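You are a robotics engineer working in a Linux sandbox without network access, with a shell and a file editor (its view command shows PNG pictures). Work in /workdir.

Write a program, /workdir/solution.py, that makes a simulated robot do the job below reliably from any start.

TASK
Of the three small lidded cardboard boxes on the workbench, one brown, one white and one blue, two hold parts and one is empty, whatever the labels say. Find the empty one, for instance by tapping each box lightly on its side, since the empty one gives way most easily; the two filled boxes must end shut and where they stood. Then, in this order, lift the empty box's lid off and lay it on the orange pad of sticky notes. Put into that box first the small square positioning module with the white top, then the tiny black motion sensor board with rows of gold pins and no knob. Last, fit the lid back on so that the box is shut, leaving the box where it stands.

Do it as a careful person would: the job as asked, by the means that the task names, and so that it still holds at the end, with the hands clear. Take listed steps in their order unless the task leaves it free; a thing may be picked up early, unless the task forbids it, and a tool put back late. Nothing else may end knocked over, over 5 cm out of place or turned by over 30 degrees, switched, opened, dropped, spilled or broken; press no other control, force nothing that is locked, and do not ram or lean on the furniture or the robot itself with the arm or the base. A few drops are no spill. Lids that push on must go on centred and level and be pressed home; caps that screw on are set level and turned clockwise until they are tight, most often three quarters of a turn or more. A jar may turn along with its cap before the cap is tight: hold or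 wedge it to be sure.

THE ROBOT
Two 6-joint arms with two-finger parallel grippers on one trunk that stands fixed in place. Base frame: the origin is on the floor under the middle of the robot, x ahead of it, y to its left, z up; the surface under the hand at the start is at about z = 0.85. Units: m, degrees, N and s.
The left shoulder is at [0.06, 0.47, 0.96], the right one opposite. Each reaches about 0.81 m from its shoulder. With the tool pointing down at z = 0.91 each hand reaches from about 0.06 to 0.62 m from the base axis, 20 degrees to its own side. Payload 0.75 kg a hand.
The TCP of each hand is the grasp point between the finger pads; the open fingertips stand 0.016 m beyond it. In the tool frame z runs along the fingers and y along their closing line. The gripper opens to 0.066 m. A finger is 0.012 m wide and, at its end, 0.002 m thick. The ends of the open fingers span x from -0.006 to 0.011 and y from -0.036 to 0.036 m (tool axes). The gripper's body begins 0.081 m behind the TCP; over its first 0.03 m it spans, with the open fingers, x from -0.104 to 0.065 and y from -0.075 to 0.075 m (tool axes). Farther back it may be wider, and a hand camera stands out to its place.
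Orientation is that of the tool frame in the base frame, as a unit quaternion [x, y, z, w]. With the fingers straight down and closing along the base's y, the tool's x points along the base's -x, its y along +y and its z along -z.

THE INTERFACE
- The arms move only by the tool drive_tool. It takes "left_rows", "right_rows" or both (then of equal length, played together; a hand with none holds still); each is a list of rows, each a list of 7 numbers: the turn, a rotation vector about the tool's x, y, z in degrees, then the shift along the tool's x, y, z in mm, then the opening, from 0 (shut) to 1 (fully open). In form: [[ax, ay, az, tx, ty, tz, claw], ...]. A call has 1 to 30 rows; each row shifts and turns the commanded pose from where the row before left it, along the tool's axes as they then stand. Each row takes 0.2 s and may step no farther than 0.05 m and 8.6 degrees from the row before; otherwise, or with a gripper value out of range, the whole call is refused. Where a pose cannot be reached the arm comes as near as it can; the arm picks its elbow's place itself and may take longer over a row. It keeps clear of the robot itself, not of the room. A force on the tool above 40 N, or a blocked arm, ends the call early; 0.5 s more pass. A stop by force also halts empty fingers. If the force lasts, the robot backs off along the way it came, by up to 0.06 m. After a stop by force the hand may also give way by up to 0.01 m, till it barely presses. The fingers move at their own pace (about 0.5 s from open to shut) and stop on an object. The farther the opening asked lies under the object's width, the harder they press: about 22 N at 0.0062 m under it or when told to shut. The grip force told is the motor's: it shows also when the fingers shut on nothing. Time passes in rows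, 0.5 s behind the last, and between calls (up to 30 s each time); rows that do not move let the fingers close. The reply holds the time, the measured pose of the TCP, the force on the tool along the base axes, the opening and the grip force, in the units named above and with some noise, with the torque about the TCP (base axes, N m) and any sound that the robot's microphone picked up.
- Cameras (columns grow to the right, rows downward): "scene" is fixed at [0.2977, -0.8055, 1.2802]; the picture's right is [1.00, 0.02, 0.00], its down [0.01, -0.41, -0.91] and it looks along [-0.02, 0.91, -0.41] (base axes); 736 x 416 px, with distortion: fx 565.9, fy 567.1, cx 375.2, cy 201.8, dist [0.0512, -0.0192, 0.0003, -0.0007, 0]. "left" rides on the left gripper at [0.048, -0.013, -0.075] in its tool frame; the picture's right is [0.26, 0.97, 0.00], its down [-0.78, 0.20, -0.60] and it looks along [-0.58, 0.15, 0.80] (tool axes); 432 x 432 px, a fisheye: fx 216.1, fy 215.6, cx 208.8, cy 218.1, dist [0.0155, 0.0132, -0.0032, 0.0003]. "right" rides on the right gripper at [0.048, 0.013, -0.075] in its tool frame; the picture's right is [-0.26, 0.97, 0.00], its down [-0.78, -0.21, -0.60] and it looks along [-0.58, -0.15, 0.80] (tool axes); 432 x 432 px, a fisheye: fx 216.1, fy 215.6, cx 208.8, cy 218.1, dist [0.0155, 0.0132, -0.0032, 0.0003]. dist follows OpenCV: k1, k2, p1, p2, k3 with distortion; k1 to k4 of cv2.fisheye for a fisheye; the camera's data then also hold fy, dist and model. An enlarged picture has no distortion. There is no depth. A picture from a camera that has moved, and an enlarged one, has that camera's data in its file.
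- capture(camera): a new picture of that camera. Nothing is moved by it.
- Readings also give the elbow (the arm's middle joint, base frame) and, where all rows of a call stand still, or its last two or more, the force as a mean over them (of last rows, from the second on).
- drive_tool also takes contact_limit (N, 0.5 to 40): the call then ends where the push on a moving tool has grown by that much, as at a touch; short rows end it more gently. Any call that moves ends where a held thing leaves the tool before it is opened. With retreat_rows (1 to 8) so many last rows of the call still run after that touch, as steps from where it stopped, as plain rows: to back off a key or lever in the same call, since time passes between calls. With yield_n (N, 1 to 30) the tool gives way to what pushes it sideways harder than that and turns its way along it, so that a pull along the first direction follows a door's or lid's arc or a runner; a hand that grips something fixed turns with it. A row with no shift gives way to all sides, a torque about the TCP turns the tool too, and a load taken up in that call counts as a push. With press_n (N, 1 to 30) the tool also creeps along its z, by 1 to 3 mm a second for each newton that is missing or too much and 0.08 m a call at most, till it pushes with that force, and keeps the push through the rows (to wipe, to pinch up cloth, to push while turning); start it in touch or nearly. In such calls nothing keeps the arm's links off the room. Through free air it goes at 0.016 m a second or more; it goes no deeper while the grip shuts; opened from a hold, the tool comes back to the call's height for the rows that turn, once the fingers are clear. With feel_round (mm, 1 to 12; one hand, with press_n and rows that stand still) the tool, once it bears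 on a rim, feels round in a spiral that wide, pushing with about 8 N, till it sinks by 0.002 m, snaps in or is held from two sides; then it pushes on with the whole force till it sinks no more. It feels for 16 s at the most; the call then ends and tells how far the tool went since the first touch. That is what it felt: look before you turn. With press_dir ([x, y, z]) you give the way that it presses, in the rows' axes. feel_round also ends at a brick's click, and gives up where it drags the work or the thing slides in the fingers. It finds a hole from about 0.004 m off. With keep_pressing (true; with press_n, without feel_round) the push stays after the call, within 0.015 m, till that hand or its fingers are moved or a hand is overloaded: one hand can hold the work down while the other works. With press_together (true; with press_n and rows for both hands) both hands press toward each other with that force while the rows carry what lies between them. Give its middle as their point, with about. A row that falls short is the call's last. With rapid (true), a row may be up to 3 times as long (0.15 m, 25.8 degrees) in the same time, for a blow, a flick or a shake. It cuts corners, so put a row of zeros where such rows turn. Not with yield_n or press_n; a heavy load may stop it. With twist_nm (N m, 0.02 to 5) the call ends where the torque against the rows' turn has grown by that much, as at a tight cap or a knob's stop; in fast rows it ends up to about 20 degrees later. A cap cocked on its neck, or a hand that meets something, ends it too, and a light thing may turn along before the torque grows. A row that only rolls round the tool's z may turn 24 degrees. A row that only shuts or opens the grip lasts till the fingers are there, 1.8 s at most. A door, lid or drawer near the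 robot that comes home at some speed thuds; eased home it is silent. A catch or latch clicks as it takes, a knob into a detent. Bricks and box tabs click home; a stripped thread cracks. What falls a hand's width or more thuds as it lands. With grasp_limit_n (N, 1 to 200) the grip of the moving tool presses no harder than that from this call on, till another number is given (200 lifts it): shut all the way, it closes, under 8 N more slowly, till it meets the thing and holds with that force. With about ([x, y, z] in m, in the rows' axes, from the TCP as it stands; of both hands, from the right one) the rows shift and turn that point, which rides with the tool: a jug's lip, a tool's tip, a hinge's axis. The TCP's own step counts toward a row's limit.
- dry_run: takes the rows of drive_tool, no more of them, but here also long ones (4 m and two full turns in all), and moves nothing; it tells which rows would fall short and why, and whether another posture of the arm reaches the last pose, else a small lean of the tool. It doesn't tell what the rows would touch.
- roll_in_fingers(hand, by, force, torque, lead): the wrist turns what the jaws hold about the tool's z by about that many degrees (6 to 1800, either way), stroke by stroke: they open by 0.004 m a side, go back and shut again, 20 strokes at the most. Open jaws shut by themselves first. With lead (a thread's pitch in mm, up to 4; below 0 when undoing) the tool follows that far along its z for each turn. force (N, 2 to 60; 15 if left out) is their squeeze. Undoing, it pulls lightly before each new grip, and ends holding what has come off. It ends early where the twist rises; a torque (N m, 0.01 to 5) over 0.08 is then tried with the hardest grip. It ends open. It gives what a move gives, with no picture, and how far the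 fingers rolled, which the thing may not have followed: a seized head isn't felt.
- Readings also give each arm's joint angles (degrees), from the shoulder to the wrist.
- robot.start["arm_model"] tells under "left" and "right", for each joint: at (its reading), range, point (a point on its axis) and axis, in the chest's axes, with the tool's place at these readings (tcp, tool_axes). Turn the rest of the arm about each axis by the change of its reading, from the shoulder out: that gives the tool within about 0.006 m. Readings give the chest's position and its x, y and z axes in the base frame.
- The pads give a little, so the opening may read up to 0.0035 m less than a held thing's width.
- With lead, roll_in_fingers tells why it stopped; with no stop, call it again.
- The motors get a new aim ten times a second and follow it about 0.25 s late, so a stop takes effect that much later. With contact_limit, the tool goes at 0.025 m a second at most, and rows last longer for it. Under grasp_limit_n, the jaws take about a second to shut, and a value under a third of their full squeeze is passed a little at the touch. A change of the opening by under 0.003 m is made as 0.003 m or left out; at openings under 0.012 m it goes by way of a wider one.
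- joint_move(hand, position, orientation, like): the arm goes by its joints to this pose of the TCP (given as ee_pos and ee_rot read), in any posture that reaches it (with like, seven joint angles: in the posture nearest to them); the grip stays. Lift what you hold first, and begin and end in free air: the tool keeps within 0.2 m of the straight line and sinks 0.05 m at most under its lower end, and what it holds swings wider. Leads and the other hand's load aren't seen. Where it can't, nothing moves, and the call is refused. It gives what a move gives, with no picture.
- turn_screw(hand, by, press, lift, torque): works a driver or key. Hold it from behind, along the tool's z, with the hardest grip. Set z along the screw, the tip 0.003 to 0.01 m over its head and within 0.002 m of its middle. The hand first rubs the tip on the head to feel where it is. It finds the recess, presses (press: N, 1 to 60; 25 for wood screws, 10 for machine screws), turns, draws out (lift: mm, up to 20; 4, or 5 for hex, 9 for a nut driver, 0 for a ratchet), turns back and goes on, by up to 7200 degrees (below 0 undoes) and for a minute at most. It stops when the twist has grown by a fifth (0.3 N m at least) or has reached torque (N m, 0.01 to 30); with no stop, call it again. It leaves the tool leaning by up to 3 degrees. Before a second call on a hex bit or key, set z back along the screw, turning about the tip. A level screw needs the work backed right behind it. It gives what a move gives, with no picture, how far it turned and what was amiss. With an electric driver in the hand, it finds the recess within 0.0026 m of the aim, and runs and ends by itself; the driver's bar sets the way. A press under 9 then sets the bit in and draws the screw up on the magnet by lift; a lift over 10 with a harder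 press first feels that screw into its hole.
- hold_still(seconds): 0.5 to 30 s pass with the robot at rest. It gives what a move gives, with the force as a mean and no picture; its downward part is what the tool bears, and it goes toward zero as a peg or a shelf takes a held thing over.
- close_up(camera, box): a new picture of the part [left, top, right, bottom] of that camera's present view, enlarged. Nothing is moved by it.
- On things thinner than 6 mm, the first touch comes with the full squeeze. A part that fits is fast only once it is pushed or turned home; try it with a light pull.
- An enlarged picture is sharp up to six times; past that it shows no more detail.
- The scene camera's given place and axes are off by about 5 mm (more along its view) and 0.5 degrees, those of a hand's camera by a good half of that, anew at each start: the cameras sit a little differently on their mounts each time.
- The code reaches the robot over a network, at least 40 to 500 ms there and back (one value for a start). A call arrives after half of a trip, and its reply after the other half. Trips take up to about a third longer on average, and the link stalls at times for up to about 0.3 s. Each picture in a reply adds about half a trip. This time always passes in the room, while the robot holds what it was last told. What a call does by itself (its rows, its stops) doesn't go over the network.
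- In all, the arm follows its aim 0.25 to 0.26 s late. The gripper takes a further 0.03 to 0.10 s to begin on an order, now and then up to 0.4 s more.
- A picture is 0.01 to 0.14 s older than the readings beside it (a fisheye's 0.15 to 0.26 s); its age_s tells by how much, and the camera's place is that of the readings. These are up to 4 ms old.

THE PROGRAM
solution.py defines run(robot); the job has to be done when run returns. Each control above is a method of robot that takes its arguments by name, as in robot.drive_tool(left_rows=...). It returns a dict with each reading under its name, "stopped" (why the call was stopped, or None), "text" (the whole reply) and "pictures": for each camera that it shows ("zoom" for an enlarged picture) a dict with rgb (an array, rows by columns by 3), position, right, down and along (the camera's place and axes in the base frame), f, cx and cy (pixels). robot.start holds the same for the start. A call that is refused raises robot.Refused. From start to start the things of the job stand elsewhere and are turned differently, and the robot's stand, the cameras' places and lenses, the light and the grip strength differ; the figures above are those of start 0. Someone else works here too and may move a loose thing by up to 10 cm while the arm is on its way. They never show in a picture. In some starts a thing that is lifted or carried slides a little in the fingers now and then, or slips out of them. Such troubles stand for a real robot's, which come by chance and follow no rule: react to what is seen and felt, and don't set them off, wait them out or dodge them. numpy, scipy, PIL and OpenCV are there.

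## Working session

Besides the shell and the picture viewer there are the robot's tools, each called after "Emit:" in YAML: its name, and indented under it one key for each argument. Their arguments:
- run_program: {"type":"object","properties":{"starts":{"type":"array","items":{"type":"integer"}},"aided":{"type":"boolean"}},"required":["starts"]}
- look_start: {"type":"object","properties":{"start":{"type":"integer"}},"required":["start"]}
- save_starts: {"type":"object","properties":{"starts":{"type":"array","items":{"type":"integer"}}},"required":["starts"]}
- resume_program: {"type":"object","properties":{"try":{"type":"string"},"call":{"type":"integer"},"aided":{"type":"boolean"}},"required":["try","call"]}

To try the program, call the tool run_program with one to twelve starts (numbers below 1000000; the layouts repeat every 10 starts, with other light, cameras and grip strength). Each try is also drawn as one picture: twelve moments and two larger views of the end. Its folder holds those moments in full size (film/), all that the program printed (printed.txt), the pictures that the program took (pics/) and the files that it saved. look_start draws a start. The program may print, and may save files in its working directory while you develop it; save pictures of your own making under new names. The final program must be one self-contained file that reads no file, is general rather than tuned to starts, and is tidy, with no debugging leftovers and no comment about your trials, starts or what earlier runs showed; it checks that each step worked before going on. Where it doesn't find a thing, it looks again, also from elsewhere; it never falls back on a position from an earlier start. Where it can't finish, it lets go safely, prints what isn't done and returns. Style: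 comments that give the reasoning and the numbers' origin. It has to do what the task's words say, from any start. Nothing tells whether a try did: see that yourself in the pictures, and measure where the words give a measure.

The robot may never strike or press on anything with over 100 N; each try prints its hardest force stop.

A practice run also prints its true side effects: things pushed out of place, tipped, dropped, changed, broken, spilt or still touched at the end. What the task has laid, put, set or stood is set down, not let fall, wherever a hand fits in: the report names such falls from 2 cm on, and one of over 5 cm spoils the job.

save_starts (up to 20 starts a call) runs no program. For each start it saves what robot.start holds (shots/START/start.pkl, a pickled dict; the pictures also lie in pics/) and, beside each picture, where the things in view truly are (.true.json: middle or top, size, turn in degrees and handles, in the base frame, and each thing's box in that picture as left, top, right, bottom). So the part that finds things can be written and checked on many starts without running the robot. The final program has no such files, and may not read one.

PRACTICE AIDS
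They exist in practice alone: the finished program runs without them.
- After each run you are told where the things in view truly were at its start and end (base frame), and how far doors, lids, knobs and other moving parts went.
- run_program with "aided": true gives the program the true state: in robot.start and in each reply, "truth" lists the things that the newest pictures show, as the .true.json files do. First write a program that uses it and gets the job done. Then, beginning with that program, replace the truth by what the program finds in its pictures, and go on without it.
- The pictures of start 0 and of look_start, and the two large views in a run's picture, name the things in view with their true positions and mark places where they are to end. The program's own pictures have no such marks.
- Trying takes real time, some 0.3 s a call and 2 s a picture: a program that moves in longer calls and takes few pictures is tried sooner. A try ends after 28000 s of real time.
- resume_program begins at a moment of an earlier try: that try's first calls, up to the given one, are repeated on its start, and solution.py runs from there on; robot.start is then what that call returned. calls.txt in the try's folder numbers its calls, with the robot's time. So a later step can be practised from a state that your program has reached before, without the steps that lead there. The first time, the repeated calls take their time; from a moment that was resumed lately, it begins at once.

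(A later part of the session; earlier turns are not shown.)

```bash
cd /workdir/dev; ls; wc -l p*.py; cat build.sh; cat p4_find.py
```

```text
L.sh
M.sh
__pycache__
a1.py
a2.py
a3.py
a4.py
a5.py
a6.py
build.sh
core.py
e_ctl.py
e_drop.py
e_fit.py
e_fit2.py
e_peek.py
e_play.py
ed.py
ex.py
ex2.py
j.py
j2.py
j3.py
j4.py
j5.py
j6.py
lay.py
lib.py
lib_old.py
m1.png
m2.png
mont.py
ov.py
p0_dev.py
p1_geometry.py
p2_vision.py
p3_arm.old
p3_arm.py
p3_arm.trim
p4_find.py
p5_job.py
show.py
t1.py
t10.py
t11.py
t12.py
t13.py
t14.py
t15.py
t16.py
t17.py
t18.py
t19.py
t2.py
t20.py
t21.py
t22.py
t23.py
t24.py
t3.py
t4.py
t5.py
t6.py
t7.py
t8.py
t9.py
v.py
x.py
   23 p0_dev.py
  126 p1_geometry.py
  183 p2_vision.py
  274 p3_arm.py
  306 p4_find.py
  507 p5_job.py
 1419 total
cd /workdir/dev; cat p[0-9]_*.py > lib.py; cp lib.py ../solution.py

# ---------------------------------------------------------------- the things

def colours(view, pose, outer, inner=(0, 0)):
    """The colours seen on a face, within one centred rectangle and outside another (in mm)."""
    plan = Plan(view, pose, np.array(outer) * MM / 2, 0.5 * MM)
    return plan.rgb[plan.shown & (abs(plan.local) >= np.array(inner) * MM / 2).any(-1)] + 1


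def detail(plan):
    """Where a plan at half a millimetre a pixel shows edges sharper than those of shadows."""
    tone = np.log(cv2.GaussianBlur(plan.rgb, (0, 0), 1) + 20)
    return plan.shown & (np.linalg.norm(np.gradient(tone, axis=(0, 1)), axis=0).max(2) > 0.1)


def under(view, height):
    """The middle of the patch of bench that a wide view is searched in."""
    return flat(view.pose.p + 0.05 * view.pose.R[:, 2], 0, height).p


class Thing:
    """Something of the job, and where it was last seen."""

    period = np.pi      # it looks the same when turned by this much
    enough = 0.82       # the share of its edges that has to be found; a chance fit finds three sides at most

    def __init__(self, name, rest=None):
        self.name = name
        self.rest = rest        # the height of its top, while it is known to lie level there
        self.pose, self.lost = None, True
        self.handled, self.face_up = False, True

    def place(self, pose):
        self.pose, self.lost = pose.spun_toward(self.pose or pose, self.period), False

    def guesses(self, view):
        """Points in a wide view that are worth a closer look. Clutter scores up to 0.8, the thing more."""
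        heights = [self.rest] if self.rest else BENCH + self.size[2] + np.array([0, 8, 16]) * MM
        found = [entry for height in heights
                 for entry in find_rectangles(view, under(view, height), 0.2, self.size, 2 * MM, count=4)]
        log("  guesses", self.name, [round(score, 2) for score, _ in found])
        return [pose.p for score, pose in sorted(found, key=lambda entry: -entry[0]) if score > 0.65]

    def stances(self):
        """How much higher than expected it may lie, and at what slope. A search forgives about 4 mm."""
        return [(lift * MM, (0, 0, 0)) for lift in (0, -4, 4)]

    def starts(self, view, expected, radius):
        """Poses to fit from. Edges lie as little as a card's thickness apart and may be taken for
        each other, so what the search finds is also tried that far to each side."""
        yield expected
        for lift, slope in self.stances():
            point = onto_height(view.pose.p, expected.p, expected.p[2] + lift)
            found = find_rectangles(view, point, radius, self.face, self.face[1] / 50, slope)[0][1]
            yield from (found @ Pose(CARD * way) for way in np.r_[[0 * UP], OUTWARD])

    def see(self, view, expected, radius, leniency=0.0):
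        """Its pose, if a close view shows it within the radius of where it is expected."""
        best, best_merit = None, 0
        for start in self.starts(view, expected, radius):
            pose, quality = self.fit(view, start)
            log("    fit", self.name, pose, quality)
            # The readings are up to 6 degrees and a centimetre off; a thing at rest cannot seem farther off.
            likely = not self.rest or (pose.tilt < 8 * DEG and abs(pose.p[2] - self.rest) < 16 * MM)
            # Where a side is hidden, an outline of the wrong scale fits as well, at another height.
            merit = quality - 0.01 * min(10, abs(pose.p[2] - expected.p[2]) / MM)
            if quality > self.enough - leniency and merit > best_merit and likely and self.confirm(view, pose):
                best, best_merit = pose, merit
                if quality > 0.96:
                    break
        return best

    def confirm(self, view, pose):
        return True


class Pad(Thing):
    size, face, period, lid_rise, enough = PAD, PAD, np.pi / 2, LID[2], 0.88

    def fit(self, view, start):
        return fit_outline([view], block_outline(PAD), start)

    def confirm(self, view, pose):
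        """Whether the face is plain and orange, or so overexposed that its colour is lost."""
        red, _, blue = np.median(colours(view, pose, (70, 70)), 0)
        return red > min(1.2 * blue, 245) and detail(Plan(view, pose, 35 * MM, 0.5 * MM)).mean() < 0.01


class Box(Thing):
    """An open box, known by its rim."""

    size, face, lid_rise = BOX, BOX - 2 * CARD, CARD

    def __init__(self, colour):
        super().__init__(colour + " box", BENCH + BOX[2])
        self.lid = Lid(colour, self)
        self.empty = None       # not known until it has been opened
        self.stood, self.fittings = None, 0     # where it was before its lid was first tried on, and how often that was
        self.filling, self.taken_end = np.array([0.0, 1.0]), 0      # as last told by contents()

    def fit(self, view, start):
        # It stands level; that is leant on, since a rim with a hidden end hardly tells its tilt.
        return fit_outline([view], block_outline(BOX, self.face), start, (10 * MM, 1.5 * DEG, 6 * DEG), 2 * MM)

    def lookout(self, arm, pose):
        """Where a hand that is turned like this pose has the box midway between its fingers and the
        picture's edge."""
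        pose = Pose(self.pose.p, pose.R).level_with(CARRY + 5 * MM)
        for _ in range(3):      # the lean changes what is in view, and that the place and so the lean
            leaning = arm.leaning(pose)
            eye = (leaning @ arm.camera).p
            # The picture ends 20 degrees ahead of the tool's z; a held part juts 12 mm out of the fingers.
            limits = eye + leaning.R @ [np.tan(20 * DEG), 0, 1], leaning(np.array([12, 0, 2]) * MM)
            pose.p += self.pose.p - np.mean([onto_height(eye, point, self.pose.p[2]) for point in limits], 0)
        return arm.leaning(pose)

    def contents(self, view):
        """The shares of the floor that show sharp detail, which bare card does not have, and that are
        very dark; and the end of the box (1 or -1) where most of the detail is."""
        plan = Plan(view, self.pose.raised(CARD - BOX[2]), BOX[:2] / 2 - 2 * CARD, 0.5 * MM)
        eye = self.pose.inverse()(view.pose.p)
        at_rim = eye[:2] + (plan.local - eye[:2]) * eye[2] / (eye[2] + BOX[2] - CARD)
        seen = plan.shown & (abs(at_rim) < BOX[:2] / 2 - 2.5 * CARD).all(-1)
        if seen.mean() < 0.5:
            raise Trouble(f"too little of the {self.name}'s floor shows")
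        sharp, grey = seen & detail(plan), plan.rgb.mean(2)
        dark = seen & (grey < 0.4 * np.percentile(grey[seen], 70))
        log("  contents", self.name, seen.mean(), f"{sharp.sum() / seen.sum():.3f} {dark.sum() / seen.sum():.3f}", plan.local[sharp, 0].sum())
        return np.array([sharp.sum(), dark.sum()]) / seen.sum(), np.sign(plan.local[sharp, 0].sum())


class Lid(Thing):
    size, face, width, squeeze, gap = LID, LID, LID[1], 6, 9 * MM       # 6 N holds it and does not dent card
    pinch, play = -6.5 * MM * UP, MM     # a box's wall that is caught with it adds 1.5 mm to the grip
    enough = 0.7        # one side of the white lid may not stand out from its box

    def __init__(self, colour, box):
        super().__init__(colour + " lid", SHUT_TOP)
        self.colour, self.box = colour, box

    def place(self, pose):
        super().place(pose)
        if self.rest == SHUT_TOP:
            self.box.place(self.pose.raised(-CARD))

    def stances(self):
        """A lid that slipped may lie on anything, or lean on a box by its end or by its side."""
        if self.rest or not self.lost:
            return super().stances()
        return ([(lift * MM, (0, 0, 0)) for lift in (0, -8, 8, -15, 15)] +
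                [(lift * MM, np.array(slope) * DEG) for lift in (0, 8) for slope in ((0, 18, 0), (14, 0, 0), (28, 0, 0))])

    def fit(self, view, start):
        if self.colour != "white":
            return fit_outline([view], block_outline(LID, LABEL), start)
        return max((fit_outline([view], block_outline(LID, merged=merged), start) for merged in (False, True)),
                   key=lambda fit: fit[1])

    def confirm(self, view, pose):
        """Whether it has a white label with a line of print, and card of this lid's colour. That is
        taken against the label, so the light's colour drops out: blue gives -0.8, brown 0.5."""
        areas = ((24, 5),), ((50, 26), (99, 13)), ((69, 43), (58, 34))
        ink, paper, card = (colours(view, pose, *area) for area in areas)
        if min(len(ink), len(paper), len(card)) < 100:
            return False
        white = np.median(paper, 0)
        red, _, blue = np.log(np.median(card, 0) / white)
        colour = "blue" if red - blue < -0.3 else "brown" if red - blue > 0.25 else "white"
        return colour == self.colour and np.percentile(ink.mean(1), 5) < 0.8 * white.mean()

    def lookouts(self, arm, pose, target):
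        """Where the hand can look at a lid's place from: so far to one side that a held lid does not
        hide it. The camera is off centre, so that is farther on the one side."""
        return [(pose @ Pose(np.array([-42, side * arm.sign, 0]) * MM)).level_with(max(pose.p[2] + 30 * MM, CARRY))
                for side in (60, -68)]

    def spots(self, arm, grip, target):
        """The hand's poses that put it on a box or the pad, each with its cost."""
        for spin in np.arange(0, 2 * np.pi, target.period):
            yield 0, target.pose.raised(target.lid_rise).spun(spin) @ grip.inverse()


class Part(Thing):
    squeeze, gap, play = 10, 7 * MM, 7 * MM

    def guesses(self, view):
        """Points where something about 2 cm wide differs from its ground: first of all by being
        greyer than the wood; with less weight by being brighter or darker, as on a mat or a lid."""
        pitch = 1.5 * MM
        plan = Plan(view, flat(under(view, BENCH + 6 * MM), 0), 0.2, pitch)
        tone = np.log(plan.rgb + 20)
        orange, bright = tone[..., 0] - tone[..., 2], tone.mean(2)
        disc = cv2.getStructuringElement(cv2.MORPH_ELLIPSE, (23, 23))     # 35 mm: just too wide for a part
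        odd = sum(weight * np.minimum(cv2.morphologyEx(image, kind, disc), 0.35) for weight, image, kind in (
            (1, orange, cv2.MORPH_BLACKHAT), (0.3, bright, cv2.MORPH_TOPHAT), (0.3, bright, cv2.MORPH_BLACKHAT)))
        # Along every line through a blob it stands out; along an edge or a strip it does not.
        odd, reach = cv2.GaussianBlur(odd * plan.shown, (0, 0), 4 * MM / pitch), 20 * MM / pitch
        shifts = np.round([[reach * np.cos(a), reach * np.sin(a)] for a in np.arange(8) * np.pi / 8]).astype(int)
        score = odd - np.max([(np.roll(odd, s, (0, 1)) + np.roll(odd, -s, (0, 1))) / 2 for s in shifts], 0)
        score *= np.linalg.norm(plan.local, axis=2) < 0.2
        return [plan.points[index] for value, index in peaks(score, 25 * MM / pitch, 5) if value > 0.04]

    def patch(self, view, expected, radius):
        """Its place, whichever way up it lies, from the patch that it makes on the wood: one that is
        much less orange or much darker than that, which a shadow is not, and of about its size."""
        plan = Plan(view, flat(expected.p, 0, BENCH + 3 * MM), radius + 25 * MM, 0.5 * MM)
        red, orange = plan.rgb[..., 0], np.log((plan.rgb[..., 0] + 5) / (plan.rgb[..., 2] + 5))
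        if plan.shown.mean() < 0.2:
            return None
        odd = plan.shown & ((orange < 0.55 * np.median(orange[plan.shown])) | (red < 0.35 * np.median(red[plan.shown])))
        for kind, width in ((cv2.MORPH_CLOSE, 5), (cv2.MORPH_OPEN, 11)):    # fills gaps of 2 mm, drops strips of 5
            odd = cv2.morphologyEx(odd.astype(np.uint8), kind, cv2.getStructuringElement(cv2.MORPH_ELLIPSE, (width, width)))
        count, labels = cv2.connectedComponents(odd)
        for label in range(1, count):
            middle, extent, angle = cv2.minAreaRect((plan.local[labels == label] / MM).astype(np.float32))
            log("    patch", middle, extent)
            if 14 < max(extent) < 32 and np.hypot(*middle) * MM < radius:
                pose = flat(expected.p + np.r_[middle, 0] * MM, angle * DEG, BENCH + self.size[2])
                return pose.spun_toward(expected, np.pi / 2)
        return None

    def lookouts(self, arm, pose, target):
        return [pose.level_with(CARRY + 5 * MM) if target is self else target.lookout(arm, pose)]

    def spots(self, arm, grip, box):
        """The hand's poses that hold it just over the floor at a free end of the box, as near to
        that end as the fingers allow. Tilt, nearness to the middle and a tight fit add to the cost."""
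        inside, wall = box.pose.inverse(), BOX / 2 - CARD
        for spin in np.arange(4) * np.pi / 2:
            upright = box.pose.raised(self.size[2] + CARD - BOX[2]).spun(spin) @ grip.inverse()
            pose = arm.leaning(upright, 25 * MM)
            body = inside((pose @ grip)(block(self.size + [8 * MM, 8 * MM, 0])))      # with a berth for errors
            lift = CARD - BOX[2] + self.drop - body[:, 2].min()
            ends, backs = np.concatenate([inside(pose(finger(self.width + RELEASE, side, 0.05))).reshape(2, 4, 3)
                                          for side in (-1, 1)], 1) + UP * lift
            all_in = np.r_[body, ends, ends - (backs - ends) * ends[:, 2:] / (backs - ends)[:, 2:]]     # up to the rim
            low, high = all_in.min(0), all_in.max(0)
            room = wall[1] - (high[1] - low[1]) / 2
            for end in {-1, 1} - {box.taken_end}:
                shift = np.array([end * (wall[0] - 1.5 * MM) - (high if end > 0 else low)[0], -(low[1] + high[1]) / 2, lift])
                outward = end * (body[:, 0].mean() + shift[0])
                cost = np.linalg.norm(upright.to(pose)[3:]) / DEG - outward / MM + 10 * max(0, 2.5 - room / MM)
                if room > 0:
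                    yield cost, Pose(pose.p + box.pose.R @ shift, pose.R)


class Module(Part):
    """A white square with a dark rim, on a slightly larger board."""

    size, face, width, period, drop = MODULE, MODULE_TOP, MODULE[1], np.pi / 2, 1.5 * MM
    pinch = -4.5 * MM * UP

    def fit(self, view, start):
        # It is held level, or else the oblong shield on its underside would pass for a tilted top.
        return fit_outline([view], block_outline(MODULE_TOP), flat(start.p, start.yaw), (20 * MM, 0.05 * DEG, 6 * DEG), 1.2 * MM)

    def confirm(self, view, pose):
        top, rim = colours(view, pose, (15, 15), (9, 9)), colours(view, pose, (19, 19), (18.2, 18.2))
        if min(len(top), len(rim)) >= 20: log("    module rim", np.median(rim) / np.percentile(top.mean(1), 5))
        return min(len(top), len(rim)) >= 20 and np.median(rim) < 0.65 * np.percentile(top.mean(1), 5)


class Sensor(Part):
    """A black board that slopes up onto its pins, known by the pattern of gold on it."""

    size, width, period, drop = SENSOR, SENSOR[1], 2 * np.pi, 3 * MM
    pinch = np.array([0.5, 0, -8.5]) * MM
    BOARD = Pose(np.array([-2.4, 0, -6]) * MM, turn([0, -33 * DEG, 0]))     # its middle and slope

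    # The middles and sizes of the gold pads in mm: five along either side, and four patches.
    PADS = [(side * x, -side * 7.7, 2.1, 2.5) for side in (-1, 1) for x in (8.4, 5.9, 3.35, 0.8, -7.4)]
    PADS += [(7.8, -3.3, 3.3, 2.8), (9.5, 3.55, 1.7, 2.7), (-4.4, 3.05, 2.8, 1.7), (2.4, -2.9, 3.0, 1.2)]

    enough = 0.75

    def __init__(self, name):
        super().__init__(name)
        x, y = np.meshgrid(np.arange(-100, 101) / 10, np.arange(-80, 81) / 10)
        pads = sum((abs(x - a) < length / 2) & (abs(y - b) < width / 2) for a, b, length, width in self.PADS)
        self.pattern = cv2.GaussianBlur(pads.astype(np.float32), (0, 0), 5)[::5, ::5]
        self.points = np.dstack([x, y, 0 * x])[::5, ::5].reshape(-1, 3) * MM

    def starts(self, view, expected, radius):
        """Correlates the pattern with the picture's green less blue, which only gold has much of."""
        found, point = [], expected.p + UP * self.BOARD.p[2]
        for yaw in np.arange(0, 360, 8) * DEG:
            plane = flat(point, yaw) @ Pose(R=self.BOARD.R)
            plan = Plan(view, plane, radius + np.array([13, 11]) * MM, 0.5 * MM)
            gold = cv2.GaussianBlur(plan.rgb[..., 1] - plan.rgb[..., 2], (0, 0), 1)
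            _, score, _, (column, row) = cv2.minMaxLoc(cv2.matchTemplate(gold, self.pattern, cv2.TM_CCOEFF_NORMED))
            middle = plan.points[row + len(self.pattern) // 2, column + len(self.pattern.T) // 2]
            found.append((score, Pose(onto_height(view.pose.p, middle, point[2]), plane.R)))
        return [pose for _, pose in sorted(found, key=lambda entry: -entry[0])[:3]]

    def fit(self, view, start):
        gold = cv2.GaussianBlur(view.rgb[..., 1] - view.rgb[..., 2], (0, 0), 0.4 * MM / view.pixel_size(start.p))
        wanted = unit(self.pattern.ravel() - self.pattern.mean())

        def misfit(twist):
            u, v = view.project(start.moved(twist)(self.points)).T
            seen = map_coordinates(gold, [v, u], output=float, order=1, mode="nearest")
            return np.r_[unit(seen - seen.mean() + 1e-6) - wanted, 0.3 * twist[3:5]]

        result = least_squares(misfit, np.zeros(6), x_scale=np.repeat([MM, 3 * DEG], 3), max_nfev=30)
        board = start.moved(result.x)
        return flat(board.p, board.yaw) @ Pose(-self.BOARD.p), 1 - result.cost      # the correlation, as both are unit vectors
```

```bash
cd /workdir/dev; cat p0_dev.py p1_geometry.py p2_vision.py
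```

```text
import os, pickle, time as _time
import numpy as np
np.set_printoptions(precision=1, suppress=True, linewidth=200)
_LOG = []
def _fmt(a):
    if type(a).__name__ == 'Pose': return f'<{a.p*1000} yaw {np.degrees(a.yaw):.1f} tilt {np.degrees(a.R[:2,2])}>'
    if isinstance(a, (float, np.floating)): return f'{a:.2f}'
    return str(a)
def log(*a):
    if 'runs' not in os.getcwd():
        if os.environ.get('LOG'): print(*map(_fmt, a))
        return
    if not _LOG: _LOG.append(open('log.txt', 'w'))
    print(*map(_fmt, a), file=_LOG[0], flush=True)
_KEPT = [0]
def keep(name, v, **k):
    if 'runs' not in os.getcwd(): return
    _KEPT[0] += 1
    d = dict(v.__dict__); d['rgb'] = v.rgb.astype(np.uint8)
    pack = lambda x: ('Pose', x.p, x.R) if type(x).__name__ == 'Pose' else x
    os.makedirs('views', exist_ok=True)
    pickle.dump(({a: pack(b) for a, b in d.items()}, {a: pack(b) for a, b in k.items()}), open(f'views/{_KEPT[0]:03d}_{name.replace(" ", "_")}.pk', 'wb'))
    log('  view', _KEPT[0], name)
from itertools import product

import cv2
import numpy as np
from scipy.ndimage import gaussian_filter1d, map_coordinates
from scipy.optimize import least_squares
from scipy.spatial.transform import Rotation

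MM = 0.001
DEG = np.pi / 180
UP = np.array([0.0, 0.0, 1.0])

# The things of the job: length, width and height. A thing's pose is that of the middle of its top.
BENCH = 0.85
BOX = np.array([70, 44, 21.5]) * MM
LID = np.array([74, 48, 8]) * MM
LABEL = np.array([54, 30, 0]) * MM
PAD = np.array([76, 76, 10]) * MM
MODULE = np.array([22, 22, 6]) * MM
MODULE_TOP = np.array([17.6, 17.6, 0]) * MM
SENSOR = np.array([23.5, 18, 13]) * MM
CARD = 1.5 * MM                     # thickness of the boxes' walls and floors
SHUT_TOP = BENCH + BOX[2] + CARD    # top of a lid that is fully on

CARRY = SHUT_TOP + 22 * MM          # of the fingertips: a load clears the boxes, and has not far to fall
LOOK = 28 * MM                      # how far over a grasp the hand takes its last look
HOVER = 14 * MM                     # and where it lines up, with the fingertips still over the thing
RELEASE = 4.5 * MM                  # how much the fingers open inside the box; 3 mm is the least they do


class Trouble(Exception):
    """A step did not work out; the message says what was seen or felt."""


# ---------------------------------------------------------------- geometry

def turn(vector):
    return Rotation.from_rotvec(vector).as_matrix()


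def turn_vector(matrix):
    return Rotation.from_matrix(matrix).as_rotvec()


def unit(v):
    return v / np.linalg.norm(v, axis=-1, keepdims=True)


def apart(a, b):
    """Level distance between two points."""
    return np.hypot(a[0] - b[0], a[1] - b[1])


class Pose:
    """A place p and axes R. Calling it maps points from these axes to the outer ones."""

    def __init__(self, p=(0, 0, 0), R=np.eye(3)):
        self.p, self.R = np.array(p, float), np.array(R, float)

    def __call__(self, points):
        return np.asarray(points) @ self.R.T + self.p

    def __matmul__(self, other):
        return Pose(self(other.p), self.R @ other.R)

    def inverse(self):
        return Pose(-self.R.T @ self.p, self.R.T)

    def moved(self, twist):
        """Shifted by twist[:3] and turned on the spot by the rotation vector twist[3:]."""
        return Pose(self.p + twist[:3], turn(twist[3:]) @ self.R)

    def to(self, other):
        """The twist that moves this pose to the other."""
        return np.r_[other.p - self.p, turn_vector(other.R @ self.R.T)]

    def raised(self, height):
        return Pose(self.p + UP * height, self.R)

    def level_with(self, z):
        return self.raised(z - self.p[2])

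    def spun(self, angle):
        return Pose(self.p, self.R @ turn(UP * angle))

    def spun_toward(self, other, period=np.pi):
        """Of the poses that look alike on a symmetric thing, the one turned most like the other."""
        return self.spun(np.round((self.inverse() @ other).yaw / period) * period)

    @property
    def yaw(self):
        return np.arctan2(self.R[1, 0], self.R[0, 0])

    @property
    def tilt(self):
        return np.arccos(min(1.0, abs(self.R[2, 2])))


def flat(point, yaw, z=None):
    return Pose((point[0], point[1], point[2] if z is None else z), turn(UP * yaw))


def hand(point, heading, lean=0.0):
    """Fingers down at a point, the tool's x (the camera's side) toward the heading, and the
    wrist leaning that way about the closing line."""
    return Pose(point, turn(UP * heading) @ turn([0, lean, 0]) @ np.diag([1, -1, -1]))


def corners(size, z=0.0):
    return np.array([[1, 1, 0], [-1, 1, 0], [-1, -1, 0], [1, -1, 0]]) * size / 2 + UP * z


def block(size):
    return np.r_[corners(size), corners(size, -size[2])]


def footprint(pose, size):
    """Points all over the bench under a thing."""
    grid = np.stack(np.meshgrid(*[np.linspace(-0.5, 0.5, 7)] * 2, 0), -1).reshape(-1, 3)
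    return flat(pose.p, pose.yaw, BENCH)(grid * size)


def sides(size, z=0.0):
    return np.stack([corners(size, z), np.roll(corners(size, z), -1, 0)], 1)


# ---------------------------------------------------------------- measuring in pictures

class View:
    """A picture with the pose of its camera."""

    def __init__(self, picture, pose):
        self.rgb = picture["rgb"].astype(np.float32)
        self.pose = pose
        self.f = np.array([picture["f"], picture.get("fy", picture["f"])])
        self.c = np.array([picture["cx"], picture["cy"]])
        self.dist = np.array(picture["dist"]) if picture.get("model") == "fisheye" else None
        self.hidden = np.zeros(self.rgb.shape[:2], np.uint8)
        if self.dist is not None:       # a fisheye's picture is black from about 1.1 rad off its axis
            self.hidden = cv2.circle(self.hidden + 1, self.c.astype(int).tolist(), int(1.1 * self.f[0]), 0, -1)

    def project(self, points):
        q = (np.asarray(points) - self.pose.p) @ self.pose.R
        if self.dist is None:
            return q[..., :2] / np.maximum(q[..., 2:], MM) * self.f + self.c
        r = np.hypot(q[..., :1], q[..., 1:2]) + 1e-12
        angle = np.arctan2(r, q[..., 2:])
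        return q[..., :2] / r * angle * np.polyval(np.r_[self.dist[::-1], 1], angle ** 2) * self.f + self.c

    def pixel_size(self, point):
        """What a pixel covers across the line of sight. A flat picture is stretched toward its edges."""
        sight = point - self.pose.p
        stretch = max(0.2, unit(sight) @ self.pose.R[:, 2]) ** -1.5 if self.dist is None else 1
        return np.linalg.norm(sight) / self.f[0] / stretch

    def sample(self, uv, image=None):
        image = self.rgb if image is None else image
        grid = uv.reshape(-1, uv.shape[-2], 2).astype(np.float32)
        values = cv2.remap(image, grid, None, cv2.INTER_LINEAR, borderMode=cv2.BORDER_REPLICATE)
        return values.reshape(uv.shape[:-1] + image.shape[2:])

    def hide(self, points):
        """Marks the outline of a convex body, a finger or what it holds, as not to be looked at."""
        hull = cv2.convexHull(np.clip(self.project(points), -9999, 9999).astype(np.int32))
        cv2.fillConvexPoly(self.hidden, hull, 1)
        cv2.polylines(self.hidden, [hull], True, 1, 7)

    def shows(self, uv):
        inside = (uv > 2).all(-1) & (uv < np.array(self.hidden.shape[::-1]) - 3).all(-1)
        index = np.where(inside[..., None], uv, 0).round().astype(int)
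        return inside & (self.hidden[index[..., 1], index[..., 0]] == 0)


class Plan:
    """A view redrawn as seen squarely from above the x-y plane of a pose, columns along its x."""

    def __init__(self, view, pose, half, pitch):
        across, down = (np.arange(-n, n + 1) * pitch for n in np.round(np.ones(2) * half / pitch))
        self.local = np.stack(np.meshgrid(across, down), -1)
        self.points = pose.p + self.local @ pose.R[:, :2].T
        uv = view.project(self.points)
        blur = max(0.1, 0.4 * pitch / view.pixel_size(pose.p))    # so that no detail falls between samples
        self.rgb, self.shown = view.sample(uv, cv2.GaussianBlur(view.rgb, (0, 0), blur)), view.shows(uv)


def onto_height(eye, point, height):
    """Where the line of sight through a point is at a given height."""
    return eye + (point - eye) * (height - eye[2]) / (point[2] - eye[2])


def peaks(score, spacing, count):
    """The highest places of a map, at least `spacing` pixels apart, as (value, (row, column))."""
    score = np.array(score, np.float32)
    for _ in range(count):
        _, value, _, (column, row) = cv2.minMaxLoc(score)
        yield value, (row, column)
        cv2.circle(score, (column, row), int(spacing), 0, -1)


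def find_rectangles(view, centre, radius, size, pitch, slope=(0, 0, 0), count=1):
    """The best places for a rectangle within a radius of a point and at its height, as (score from
    0 to 1, pose). The slope is a rotation vector in the rectangle's axes.

    A side scores by how steadily the colour steps across it, however faint the step, since brown
    card and orange paper differ little from the wood. All four sides have to score, which the
    wood's grain, running one way only, does not."""
    length, width = size[:2] / pitch
    found = []
    for yaw in np.arange(0, 360 if any(slope) else 90 if length == width else 180, 5) * DEG:
        plane = flat(centre, yaw) @ Pose(R=turn(slope))
        plan = Plan(view, plane, radius + size[:2] / 2 + 3 * pitch, pitch)
        rgb, shown = cv2.GaussianBlur(plan.rgb, (0, 0), 0.8), cv2.erode(plan.shown.astype(np.float32), np.ones((5, 5)))
        score = np.linalg.norm(plan.local, axis=2) < radius
        for axis, across, along in ((1, length, width), (0, width, length)):
            step = np.gradient(rgb, axis=axis)
            # Steps well over the picture's grain, some 3 grey levels, all count alike.
            step *= (shown / (np.linalg.norm(step, axis=2) + 3))[..., None]
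            line = np.roll((int(0.45 * along) * 2 + 1, 1), axis).tolist()
            side = np.linalg.norm(cv2.blur(step, line), axis=2) / np.maximum(cv2.blur(shown, line), 0.5)
            score = score * np.roll(side, round(across / 2), axis) * np.roll(side, -round(across / 2), axis)
        found += [(value ** 0.25, Pose(onto_height(view.pose.p, plan.points[index], centre[2]), plane.R))
                  for value, index in peaks(score, width, count)]
    best = []
    for score, pose in sorted(found, key=lambda entry: -entry[0]):
        if all(apart(pose.p, other.p) > size[1] for _, other in best):
            best.append((score, pose))
    return best[:count]


def trace_edges(view, edges, reach, pixel):
    """Looks for parallel edges within reach of where they are expected, all shifted alike so that
    none is taken for its neighbour. Returns points on them, for each the normal of the plane through
    the camera in which it was found, and the strength of the step there (0 where none was found)."""
    count, along = 24, edges[:, 1:] - edges[:, :1]
    points = edges[:, :1] + along * np.linspace(0.07, 0.93, count)[:, None]
    across = unit(np.cross(along, points - view.pose.p))
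    shown = view.shows(view.project(points))

    # The colour's slope across the edges, in steps of half a pixel.
    half = max(3, int(np.ceil(2 * reach / pixel)))
    steps = np.arange(-half - 8, half + 9) * pixel / 2
    line = points[:, :, None] + across[:, :, None] * steps[:, None]
    profile = sum(view.sample(view.project(line + k * pixel * unit(along)[:, None])) for k in (-1.2, 0, 1.2)) / 3
    slope = 2 * gaussian_filter1d(profile, 1.8, axis=2, order=1)
    slope *= (view.shows(view.project(line)) & shown[..., None])[..., None]

    # The straight line along which the colour steps most, with a slight liking for the nearer.
    ends = np.arange(-half, half + 1, 1 + half // 12)
    first, last = (grid.ravel() for grid in np.meshgrid(ends, ends))
    index = np.rint(np.linspace(first, last, count, axis=1)).astype(int) + half + 8
    step = slope[:, np.arange(count), index].sum(2) / np.maximum(shown.sum(1), 6)[:, None, None]
    best = (np.sqrt(np.linalg.norm(step, axis=2)).sum(0) * (1 - 0.08 * (first ** 2 + last ** 2) / half ** 2)).argmax()

    # At each point, the peak of that same step, from a parabola through three samples.
    nearby = slope[:, np.arange(count)[:, None], index[best][:, None] + np.arange(-4, 5)]
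    response = np.einsum("epsc,ec->eps", nearby, unit(step[:, best] + 1e-6))
    peak = response[..., 1:-1].argmax(2) + 1
    a, b, c = (np.take_along_axis(response, peak[..., None] + k, 2)[..., 0] for k in (-1, 0, 1))
    offset = steps[index[best]] + (peak - 4 + np.clip((a - c) / (2 * (a - 2 * b + c) - 1e-6), -1, 1)) * pixel / 2
    normal = unit(np.cross(along, points + across * offset[..., None] - view.pose.p))
    return points[shown], normal[shown], np.where((b > 1.5) & (b >= a) & (b >= c), b, 0)[shown]


def fit_outline(views, outline, pose, doubt=(10 * MM, 6 * DEG, 6 * DEG), reach=3 * MM):
    """Fits a body's edges to views from one place, starting from a pose that is right to about `reach`.

    outline(eye, pixel size, last stage) gives the edges that show, in groups of parallel ones; doubt
    tells how far the pose may be off in place, tilt and spin. Returns the pose and its quality: the
    share of the edges that was found within a pixel of it, less a little for what they are off."""
    start, doubt, eye = pose, np.repeat(doubt, (3, 2, 1)), views[0].pose.p
    pixel = np.mean([view.pixel_size(pose.p) for view in views])
    for reach in (reach, reach, 0.4 * reach, 0, 0):
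        groups = outline(pose.inverse()(eye), pixel, not reach)
        groups = groups if reach else [[edge] for group in groups for edge in group]
        traced = [trace_edges(view, pose(np.array(group)), reach, pixel) for view in views for group in groups]
        points, normal, strength = (np.concatenate(part) for part in zip(*traced))
        if (strength > 0).sum() < 20:
            return pose, 0.0
        points, normal = pose.inverse()(points), normal / pixel
        for spread in (8, 4, 2, 1, 0.7, 0.5, 0.5):      # in pixels; points far beyond it hardly count
            error = ((pose(points) - eye) * normal).sum(1)
            slopes = np.c_[normal, np.cross(pose(points) - pose.p, normal)].T
            weighted = slopes * np.minimum(strength / 8, 1) / (1 + (error / spread) ** 2)
            pose = pose.moved(-np.linalg.solve(weighted @ slopes.T + np.diag(doubt ** -2),
                                               weighted @ error + start.to(pose) / doubt ** 2))
    return pose, float(((abs(error) < 1) * (strength > 0) * (1 - 0.3 * error ** 2)).mean())


OUTWARD = np.array([[0, 1, 0], [-1, 0, 0], [0, -1, 0], [1, 0, 0]])     # of the four sides()


def block_outline(size, inner=None, merged=False):
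    """The edges of a block's top, and of a rectangle on it. The foot of a side face, blurred by its
    shadow, serves only to tell the top edge from it; under three pixels apart the two count as one.
    Where the sides are `merged` with the top, being as bright, only their feet show."""
    def outline(eye, pixel, last):
        groups = []
        for k, (top, foot) in enumerate(zip(sides(size), sides(size, -size[2]))):
            height = size[2] * OUTWARD[k] @ unit(eye - top.mean(0)) / pixel
            if height > 0 and merged:
                group = [foot]
            elif 0 < height < 3:
                group = [(top + foot) / 2]
            else:
                group = [top] if height <= 0 or last else [top, foot]
            groups.append(group + ([] if inner is None else [sides(inner)[k]]))
        return groups
    return outline
```

```bash
cd /workdir/dev; cat p3_arm.py
```

```text
# ---------------------------------------------------------------- the arms

FULL_OPENING = 66 * MM
PINCH = np.array([2.8, 0, 16]) * MM     # midway between the ends of the fingertips, in the tool frame
WRIST = np.array([0, 0, -0.2])          # where the wrist's axes meet, from the arm's model
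REACH = 0.58                            # of the wrist from the shoulder; at 0.606 the elbow is straight
MOUNT = Pose(np.array([48.2, 12.8, -74.8]) * MM,        # the right camera; the left one is its mirror image
             np.array([[-0.2560, 0.9667, 0.0], [-0.7759, -0.2056, -0.5964], [-0.5766, -0.1525, 0.8027]]).T)


def finger(width, side, length):
    """Corners of a finger from the pinch: four at its 10 by 2 mm end, four `length` behind them."""
    end = np.array([[5, -0.1, 0], [-4.9, -0.1, 0], [-4.9, 2, 0], [5, 2, 0]]) * MM + [0, width / 2, 0]
    taper = np.array([[0.203, 0.096, -1], [-0.351, 0.096, -1], [-0.351, 0.426, -1], [0.203, 0.426, -1]])
    return np.r_[end, end + taper * length] * [1, side, 1]


def fingers(width):
    """Points along the edges of both fingers, up to over a box's height."""
    return np.concatenate([finger(width, side, length * MM) for side in (-1, 1) for length in range(5, 31, 5)])


class Arm:
    """One arm with its camera. All its poses are those of the pinch, in a frame that is kept level
    and at the right height by what the camera sees, since the readings are degrees off."""

    JOINTS = [0, 1, 3, 4, 5, 6]         # the readings' third joint does not exist on this arm

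    def __init__(self, robot, side):
        self.robot, self.side, self.sign = robot, side, 1 if side == "left" else -1
        model, chest = robot.start["arm_model"][side], np.array(robot.start["chest position"])
        self.model_angles = np.radians(model["at"])[self.JOINTS]
        self.model_points = np.array(model["point"])[self.JOINTS] + chest
        self.model_axes = unit(np.array(model["axis"])[self.JOINTS])
        self.model_tcp = np.array(model["tcp"]) + chest
        self.shoulder = self.model_points[1]
        mirror = np.diag([1, -self.sign, 1])
        self.mount = Pose(mirror @ MOUNT.p, Rotation.from_matrix(mirror @ MOUNT.R * [-self.sign, 1, 1]).as_matrix())
        self.camera = Pose(-PINCH) @ self.mount
        self.lens = robot.start["pictures"][side]
        self.level, self.roll, self.rise = np.eye(3), 0.0, 0.0
        self.learnt = np.zeros((2, 6))
        self.opening, self.load, self.ready = 1.0, None, False
        self.take(robot.start)
        self.aim, self.home = None, hand([0.28, 0.45 * self.sign, 1.07], np.pi)

    def take(self, reply):
        self.reply = reply
        self.read = Pose(reply[self.side + "_ee_pos"], Rotation.from_quat(reply[self.side + "_ee_rot"]).as_matrix())
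        self.joints = np.radians(reply[self.side + "_joint angles"])[self.JOINTS]
        self.width = reply[self.side + "_grip_width"]

    def plane(self, point):
        """Axes that turn with the first joint, as do the errors of the joints after it."""
        return turn(UP * np.arctan2(*(point - self.shoulder)[1::-1]))

    def corrected(self, read):
        plane = self.plane(read.p)
        return Pose(read.p + UP * self.rise, plane @ self.level @ plane.T @ read.R).spun(self.roll) @ Pose(PINCH)

    def as_read(self, pose):
        tool = (pose @ Pose(-PINCH)).spun(-self.roll)
        plane = self.plane(tool.p)
        return Pose(tool.p - UP * self.rise, plane @ self.level.T @ plane.T @ tool.R)

    @property
    def pose(self):
        return self.corrected(self.read)

    # -- reach

    def stretch(self, read):
        return np.linalg.norm(read(WRIST) - self.shoulder)

    def angles(self, read):
        """The tool's swing from upright (in the axes of its heading), that heading and the last
        joint's roll. The heading counts on from 'away from the shoulder', which the roll cannot pass."""
        axis = np.cross(read.R[:, 2], UP)
        swing = axis / np.sinc(np.arcsin(min(1.0, np.linalg.norm(axis))) / np.pi)
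        away = np.arctan2(*(read(WRIST) - self.shoulder)[1::-1])
        roll = (Pose(R=turn(-swing) @ read.R).yaw - away) % (2 * np.pi) - np.pi
        heading = away + np.pi + roll
        return swing @ turn(UP * heading), heading, roll

    def reaches(self, *poses, spare=0.0):
        return all(0.2 + spare < self.stretch(read) < REACH - spare and abs(self.angles(read)[2]) < 160 * DEG
                   for read in map(self.as_read, poses))

    def leaning(self, pose, spare=0.0):
        """The pose, tipped toward the shoulder as far as needed to be in reach."""
        axis = unit(np.cross(UP, self.shoulder - pose.p))
        for angle in np.arange(0, 41, 2) * DEG:
            tipped = pose.moved(np.r_[0, 0, 0, axis * angle])
            if self.stretch(self.as_read(tipped)) < REACH - spare:
                break
        return tipped

    # -- moving

    def jacobian(self, joints):
        chain, points, axes = Pose(), [], []
        for point, axis, angle in zip(self.model_points, self.model_axes, joints - self.model_angles):
            points.append(chain(point))
            axes.append(chain.R @ axis)
            chain = chain @ Pose(point, turn(axis * angle)) @ Pose(-point)
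        return np.c_[np.cross(axes, chain(self.model_tcp) - points), axes].T

    def lag(self, read):
        """How far each joint trails its command: by its sag under the arm's weight, and by its friction
        in the way it turns. Both grow as the arm stretches out; what is typical is refined on the way."""
        out = apart(read(WRIST), self.shoulder) - 0.45
        return self.learnt + DEG * np.array([[0, -1.27 - 3.1 * out, -0.3, 0, 0, 0],
                                             [0.16, 1.05 + 1.3 * out, 0.36, 0.22, 0.07, 0.17]])

    def between(self, first, last, step):
        """Readings on the straight way, each at most `step` and 7 degrees on from the one before."""
        (swing, heading, _), (last_swing, last_heading, _) = self.angles(first), self.angles(last)
        angle = np.linalg.norm(last_swing - swing) + abs(last_heading - heading)
        count = int(max(1, np.ceil(np.linalg.norm(last.p - first.p) / step), np.ceil(angle / (7 * DEG))))
        stages = (np.linspace(a, b, count + 1)[1:] for a, b in ((first.p, last.p), (swing, last_swing), (heading, last_heading)))
        return [Pose(p, turn(UP * h) @ turn(s) @ hand(p, 0).R) for p, s, h in zip(*stages)]

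    def send(self, aims, **options):
        """Drives through commanded poses, a row for each. Returns why it was stopped, if it was."""
        for k in range(0, len(aims), 30):
            rows = []
            for aim in aims[k:k + 30]:
                step = self.aim.inverse() @ aim
                rows.append(np.r_[turn_vector(step.R) / DEG, step.p / MM, self.opening].tolist())
                self.aim = aim
            self.take(self.robot.drive_tool(**{self.side + "_rows": rows}, **options))
            if self.reply["stopped"]:
                self.aim = self.read
                raise Trouble(f"the {self.side} arm was stopped: {self.reply['stopped']}")

    def wait(self):
        """Waits till arm and fingers are at rest. Both may go on for millimetres after a call, and a
        picture is a quarter of a second older than the readings."""
        for _ in range(8):
            read, width = self.read, self.width
            self.send([self.aim])
            if np.linalg.norm(self.read.p - read.p) < 0.4 * MM and abs(self.width - width) < 0.6 * MM:
                break
            log("  waiting", (self.read.p - read.p) / MM, (self.width - width) / MM)

    def go_home(self):
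        """Goes to the place at the robot's side where it is out of the way. Unlike the rows, this
        names the commanded pose outright, so that it is known exactly from then on."""
        self.aim = self.home
        self.take(self.robot.joint_move(hand=self.side, position=self.aim.p.tolist(), like=self.reply[self.side + "_joint angles"],
                                        orientation=Rotation.from_matrix(self.aim.R).as_quat().tolist()))

    def move(self, *targets, step=25 * MM, touching=False):
        """Moves through the targets on straight lines.

        A joint's lag is up to a centimetre at the tool. So each joint's command leads by its lag,
        and is eased back to the middle of its friction at the end, lest the joint creep on."""
        way = [self.read]
        for target in targets:
            way += self.between(way[-1], self.as_read(target), step)
        way[1:-1] = [self.as_read(self.leaning(self.corrected(read), -15 * MM)) for read in way[1:-1]]
        joints, run, aims = self.joints, np.zeros(6), [self.aim]
        for here, there in zip(way, way[1:]):
            change = np.linalg.solve(self.jacobian(joints), here.to(there))
            joints = joints + change
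            run = np.where(run * change > 0, run, 0) + change       # since the joint last turned back
            turning = np.sign(run) * (abs(run) > np.array([0.02, 0.03, 0.03, 0.15, 0.15, 0.2]) * DEG)   # 0.3 mm at the tool
            sag, friction = self.lag(there)
            for goal in (here, there) if here is way[0] else (there,):
                aims += self.between(aims[-1], goal.moved(self.jacobian(joints) @ (sag + turning * friction)), 0.045)
        pushed = aims[-1]
        self.send(aims[1:] + [pushed] * 5 + self.between(pushed, way[-1].moved(self.jacobian(joints) @ sag), 0.045))
        self.wait()
        log("  miss", self.read.to(way[-1])[:3] / MM, int(touching))
        if not touching:
            trailing = np.linalg.solve(self.jacobian(self.joints), self.read.to(pushed))
            surprise = np.clip(trailing - sag - turning * friction, -0.5 * DEG, 0.5 * DEG)
            self.learnt = np.clip(self.learnt + surprise * [0.3 * abs(turning), 0.2 * turning], -0.5 * DEG, 0.5 * DEG)
        return self.read.to(way[-1])

    def settle(self, target, tolerance=1.2 * MM):
        """Moves to the target and corrects what is left, as long as that is over the tolerance."""
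        for tries_left in range(5)[::-1]:
            miss = self.move(target, step=10 * MM)
            off = max(np.hypot(*miss[:2]), abs(miss[2]))
            if off < tolerance and np.linalg.norm(miss[3:]) < 1.5 * DEG:
                return
            if off > tolerance + (3 + 1.5 * tries_left) * MM:       # more than friction: something is in the way
                raise Trouble(f"the {self.side} hand stays {off / MM:.0f} mm off its aim")

    def grip(self, width, force=200):
        self.opening = min(1.0, width / FULL_OPENING)
        self.send([self.aim] * 3, grasp_limit_n=force)
        self.wait()

    # -- seeing

    def view(self, picture):
        view = View(picture, self.pose @ self.camera)
        view.read = self.read
        for side in (-1, 1):
            view.hide(self.pose(finger(self.width, side, 0.05)))
        if self.load is not None:
            view.hide(self.pose(self.load))
        return view

    def wide_view(self):
        return self.view(self.robot.capture(camera=self.side)["pictures"][self.side])

    def close_view(self, points, margin):
        """An enlarged picture that holds the points with a margin. The enlargement covers the
        asked box after undistortion, so that box is solved for."""
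        q = (self.pose @ self.camera).inverse()(points)
        depth = np.maximum(q[:, 2:], 0.02)
        wanted = np.r_[((q[:, :2] - margin) / depth).min(0), ((q[:, :2] + margin) / depth).max(0)]
        lens = View(self.lens, Pose())
        matrix = np.r_[np.c_[np.diag(lens.f), lens.c], [[0, 0, 1]]]

        def window(box):
            border = np.stack(np.meshgrid(np.linspace(box[0], box[2], 3), np.linspace(box[1], box[3], 3)), -1)
            rays = cv2.fisheye.undistortPoints(border.reshape(-1, 1, 2), matrix, lens.dist)[:, 0]
            return np.r_[rays.min(0), rays.max(0)]

        middle = lens.project(np.r_[(wanted[:2] + wanted[2:]) / 2, 1])
        box = least_squares(lambda b: window(b) - wanted, np.r_[middle - 10, middle + 10]).x
        limit = np.array(lens.hidden.shape[::-1])
        low = np.clip(np.rint(box[:2]), 0, limit - 8)
        box = [int(b) for b in np.r_[low, np.clip(np.rint(box[2:]), low + 8, limit)]]
        return self.view(self.robot.close_up(camera=self.side, box=box)["pictures"]["zoom"])

    def calibrate_camera(self):
        """Finds where the camera sits on the hand, to millimetres unknown, from how it sees the
        ends of the open fingers against the bright bench. Returns whether it did."""
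        views, edges, rays = [], [], []
        shifts = np.stack(np.meshgrid(*[np.arange(-150, 151, 3)] * 2), -1).reshape(-1, 1, 2)
        for side in (-1, 1):
            view = self.close_view(self.pose(finger(self.width, side, 12 * MM)), 9 * MM)
            view.pose, view.hidden[:] = self.camera, 0
            outline = finger(self.width, side, 15 * MM)[[[7, 3], [0, 1], [1, 5]]]
            # First the shift in the picture that makes the outline dark inside and bright outside.
            uv = view.project(np.linspace(outline[:, 0], outline[:, 1], 22, axis=1)[:, 1:-1])
            outward = unit(np.gradient(uv, axis=1))[..., ::-1] * [-side, side]
            grey = np.log(cv2.GaussianBlur(view.rgb.mean(2), (0, 0), 2) + 20)
            outside, inside = (view.sample(shifts + (uv + k * outward).reshape(-1, 2), grey) for k in (6, -6))
            shift = shifts[np.minimum(outside - inside, 0.7).mean(1).argmax(), 0]
            tip = outline[1].mean(0)
            ray = view.pose.R @ unit(np.r_[(view.project(tip) + shift - view.c) / view.f, 1])
            views.append(view)
            edges.extend(outline[:, None])
            rays.append((np.eye(3) - np.outer(ray, ray), tip))
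        # The camera is where the lines of sight to the two tips meet; the edges then refine that.
        eye = np.linalg.solve(sum(across for across, _ in rays), sum(across @ tip for across, tip in rays))
        fingers, quality = fit_outline(views, lambda *_: edges, Pose(self.camera.p - eye), (5 * MM, 0.1 * DEG, 0.1 * DEG), 1.5 * MM)
        if quality < 0.7 or np.linalg.norm(fingers.p) > 15 * MM:
            return False
        self.camera = fingers.inverse() @ self.camera
        return True

    def set_level(self, top, height):
        """Corrects the frame by a face that is known to be level and at this height, as it was just
        fitted. Returns the face's pose in the corrected frame."""
        seen = self.pose.inverse() @ top
        self.level = turn(np.cross(top.R[:, 2], UP) @ self.plane(self.read.p)) @ self.level
        top = self.pose @ seen
        self.rise += height - top.p[2]
        return flat(top.p, top.yaw, height)

    def set_roll(self, top, top_before, hand_before):
        """Corrects the hand's roll by a level face that was just seen from two places: with a false
        roll, it seems to have moved across the line between them. Returns the face's pose."""
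        seen = self.pose.inverse() @ top
        lever = ((top_before.p - hand_before.p) - (top.p - self.pose.p)) * [1, 1, 0]
        self.roll += np.cross(lever, top_before.p - top.p)[2] / (lever @ lever)
        return self.set_level(self.pose @ seen, top.p[2])
```

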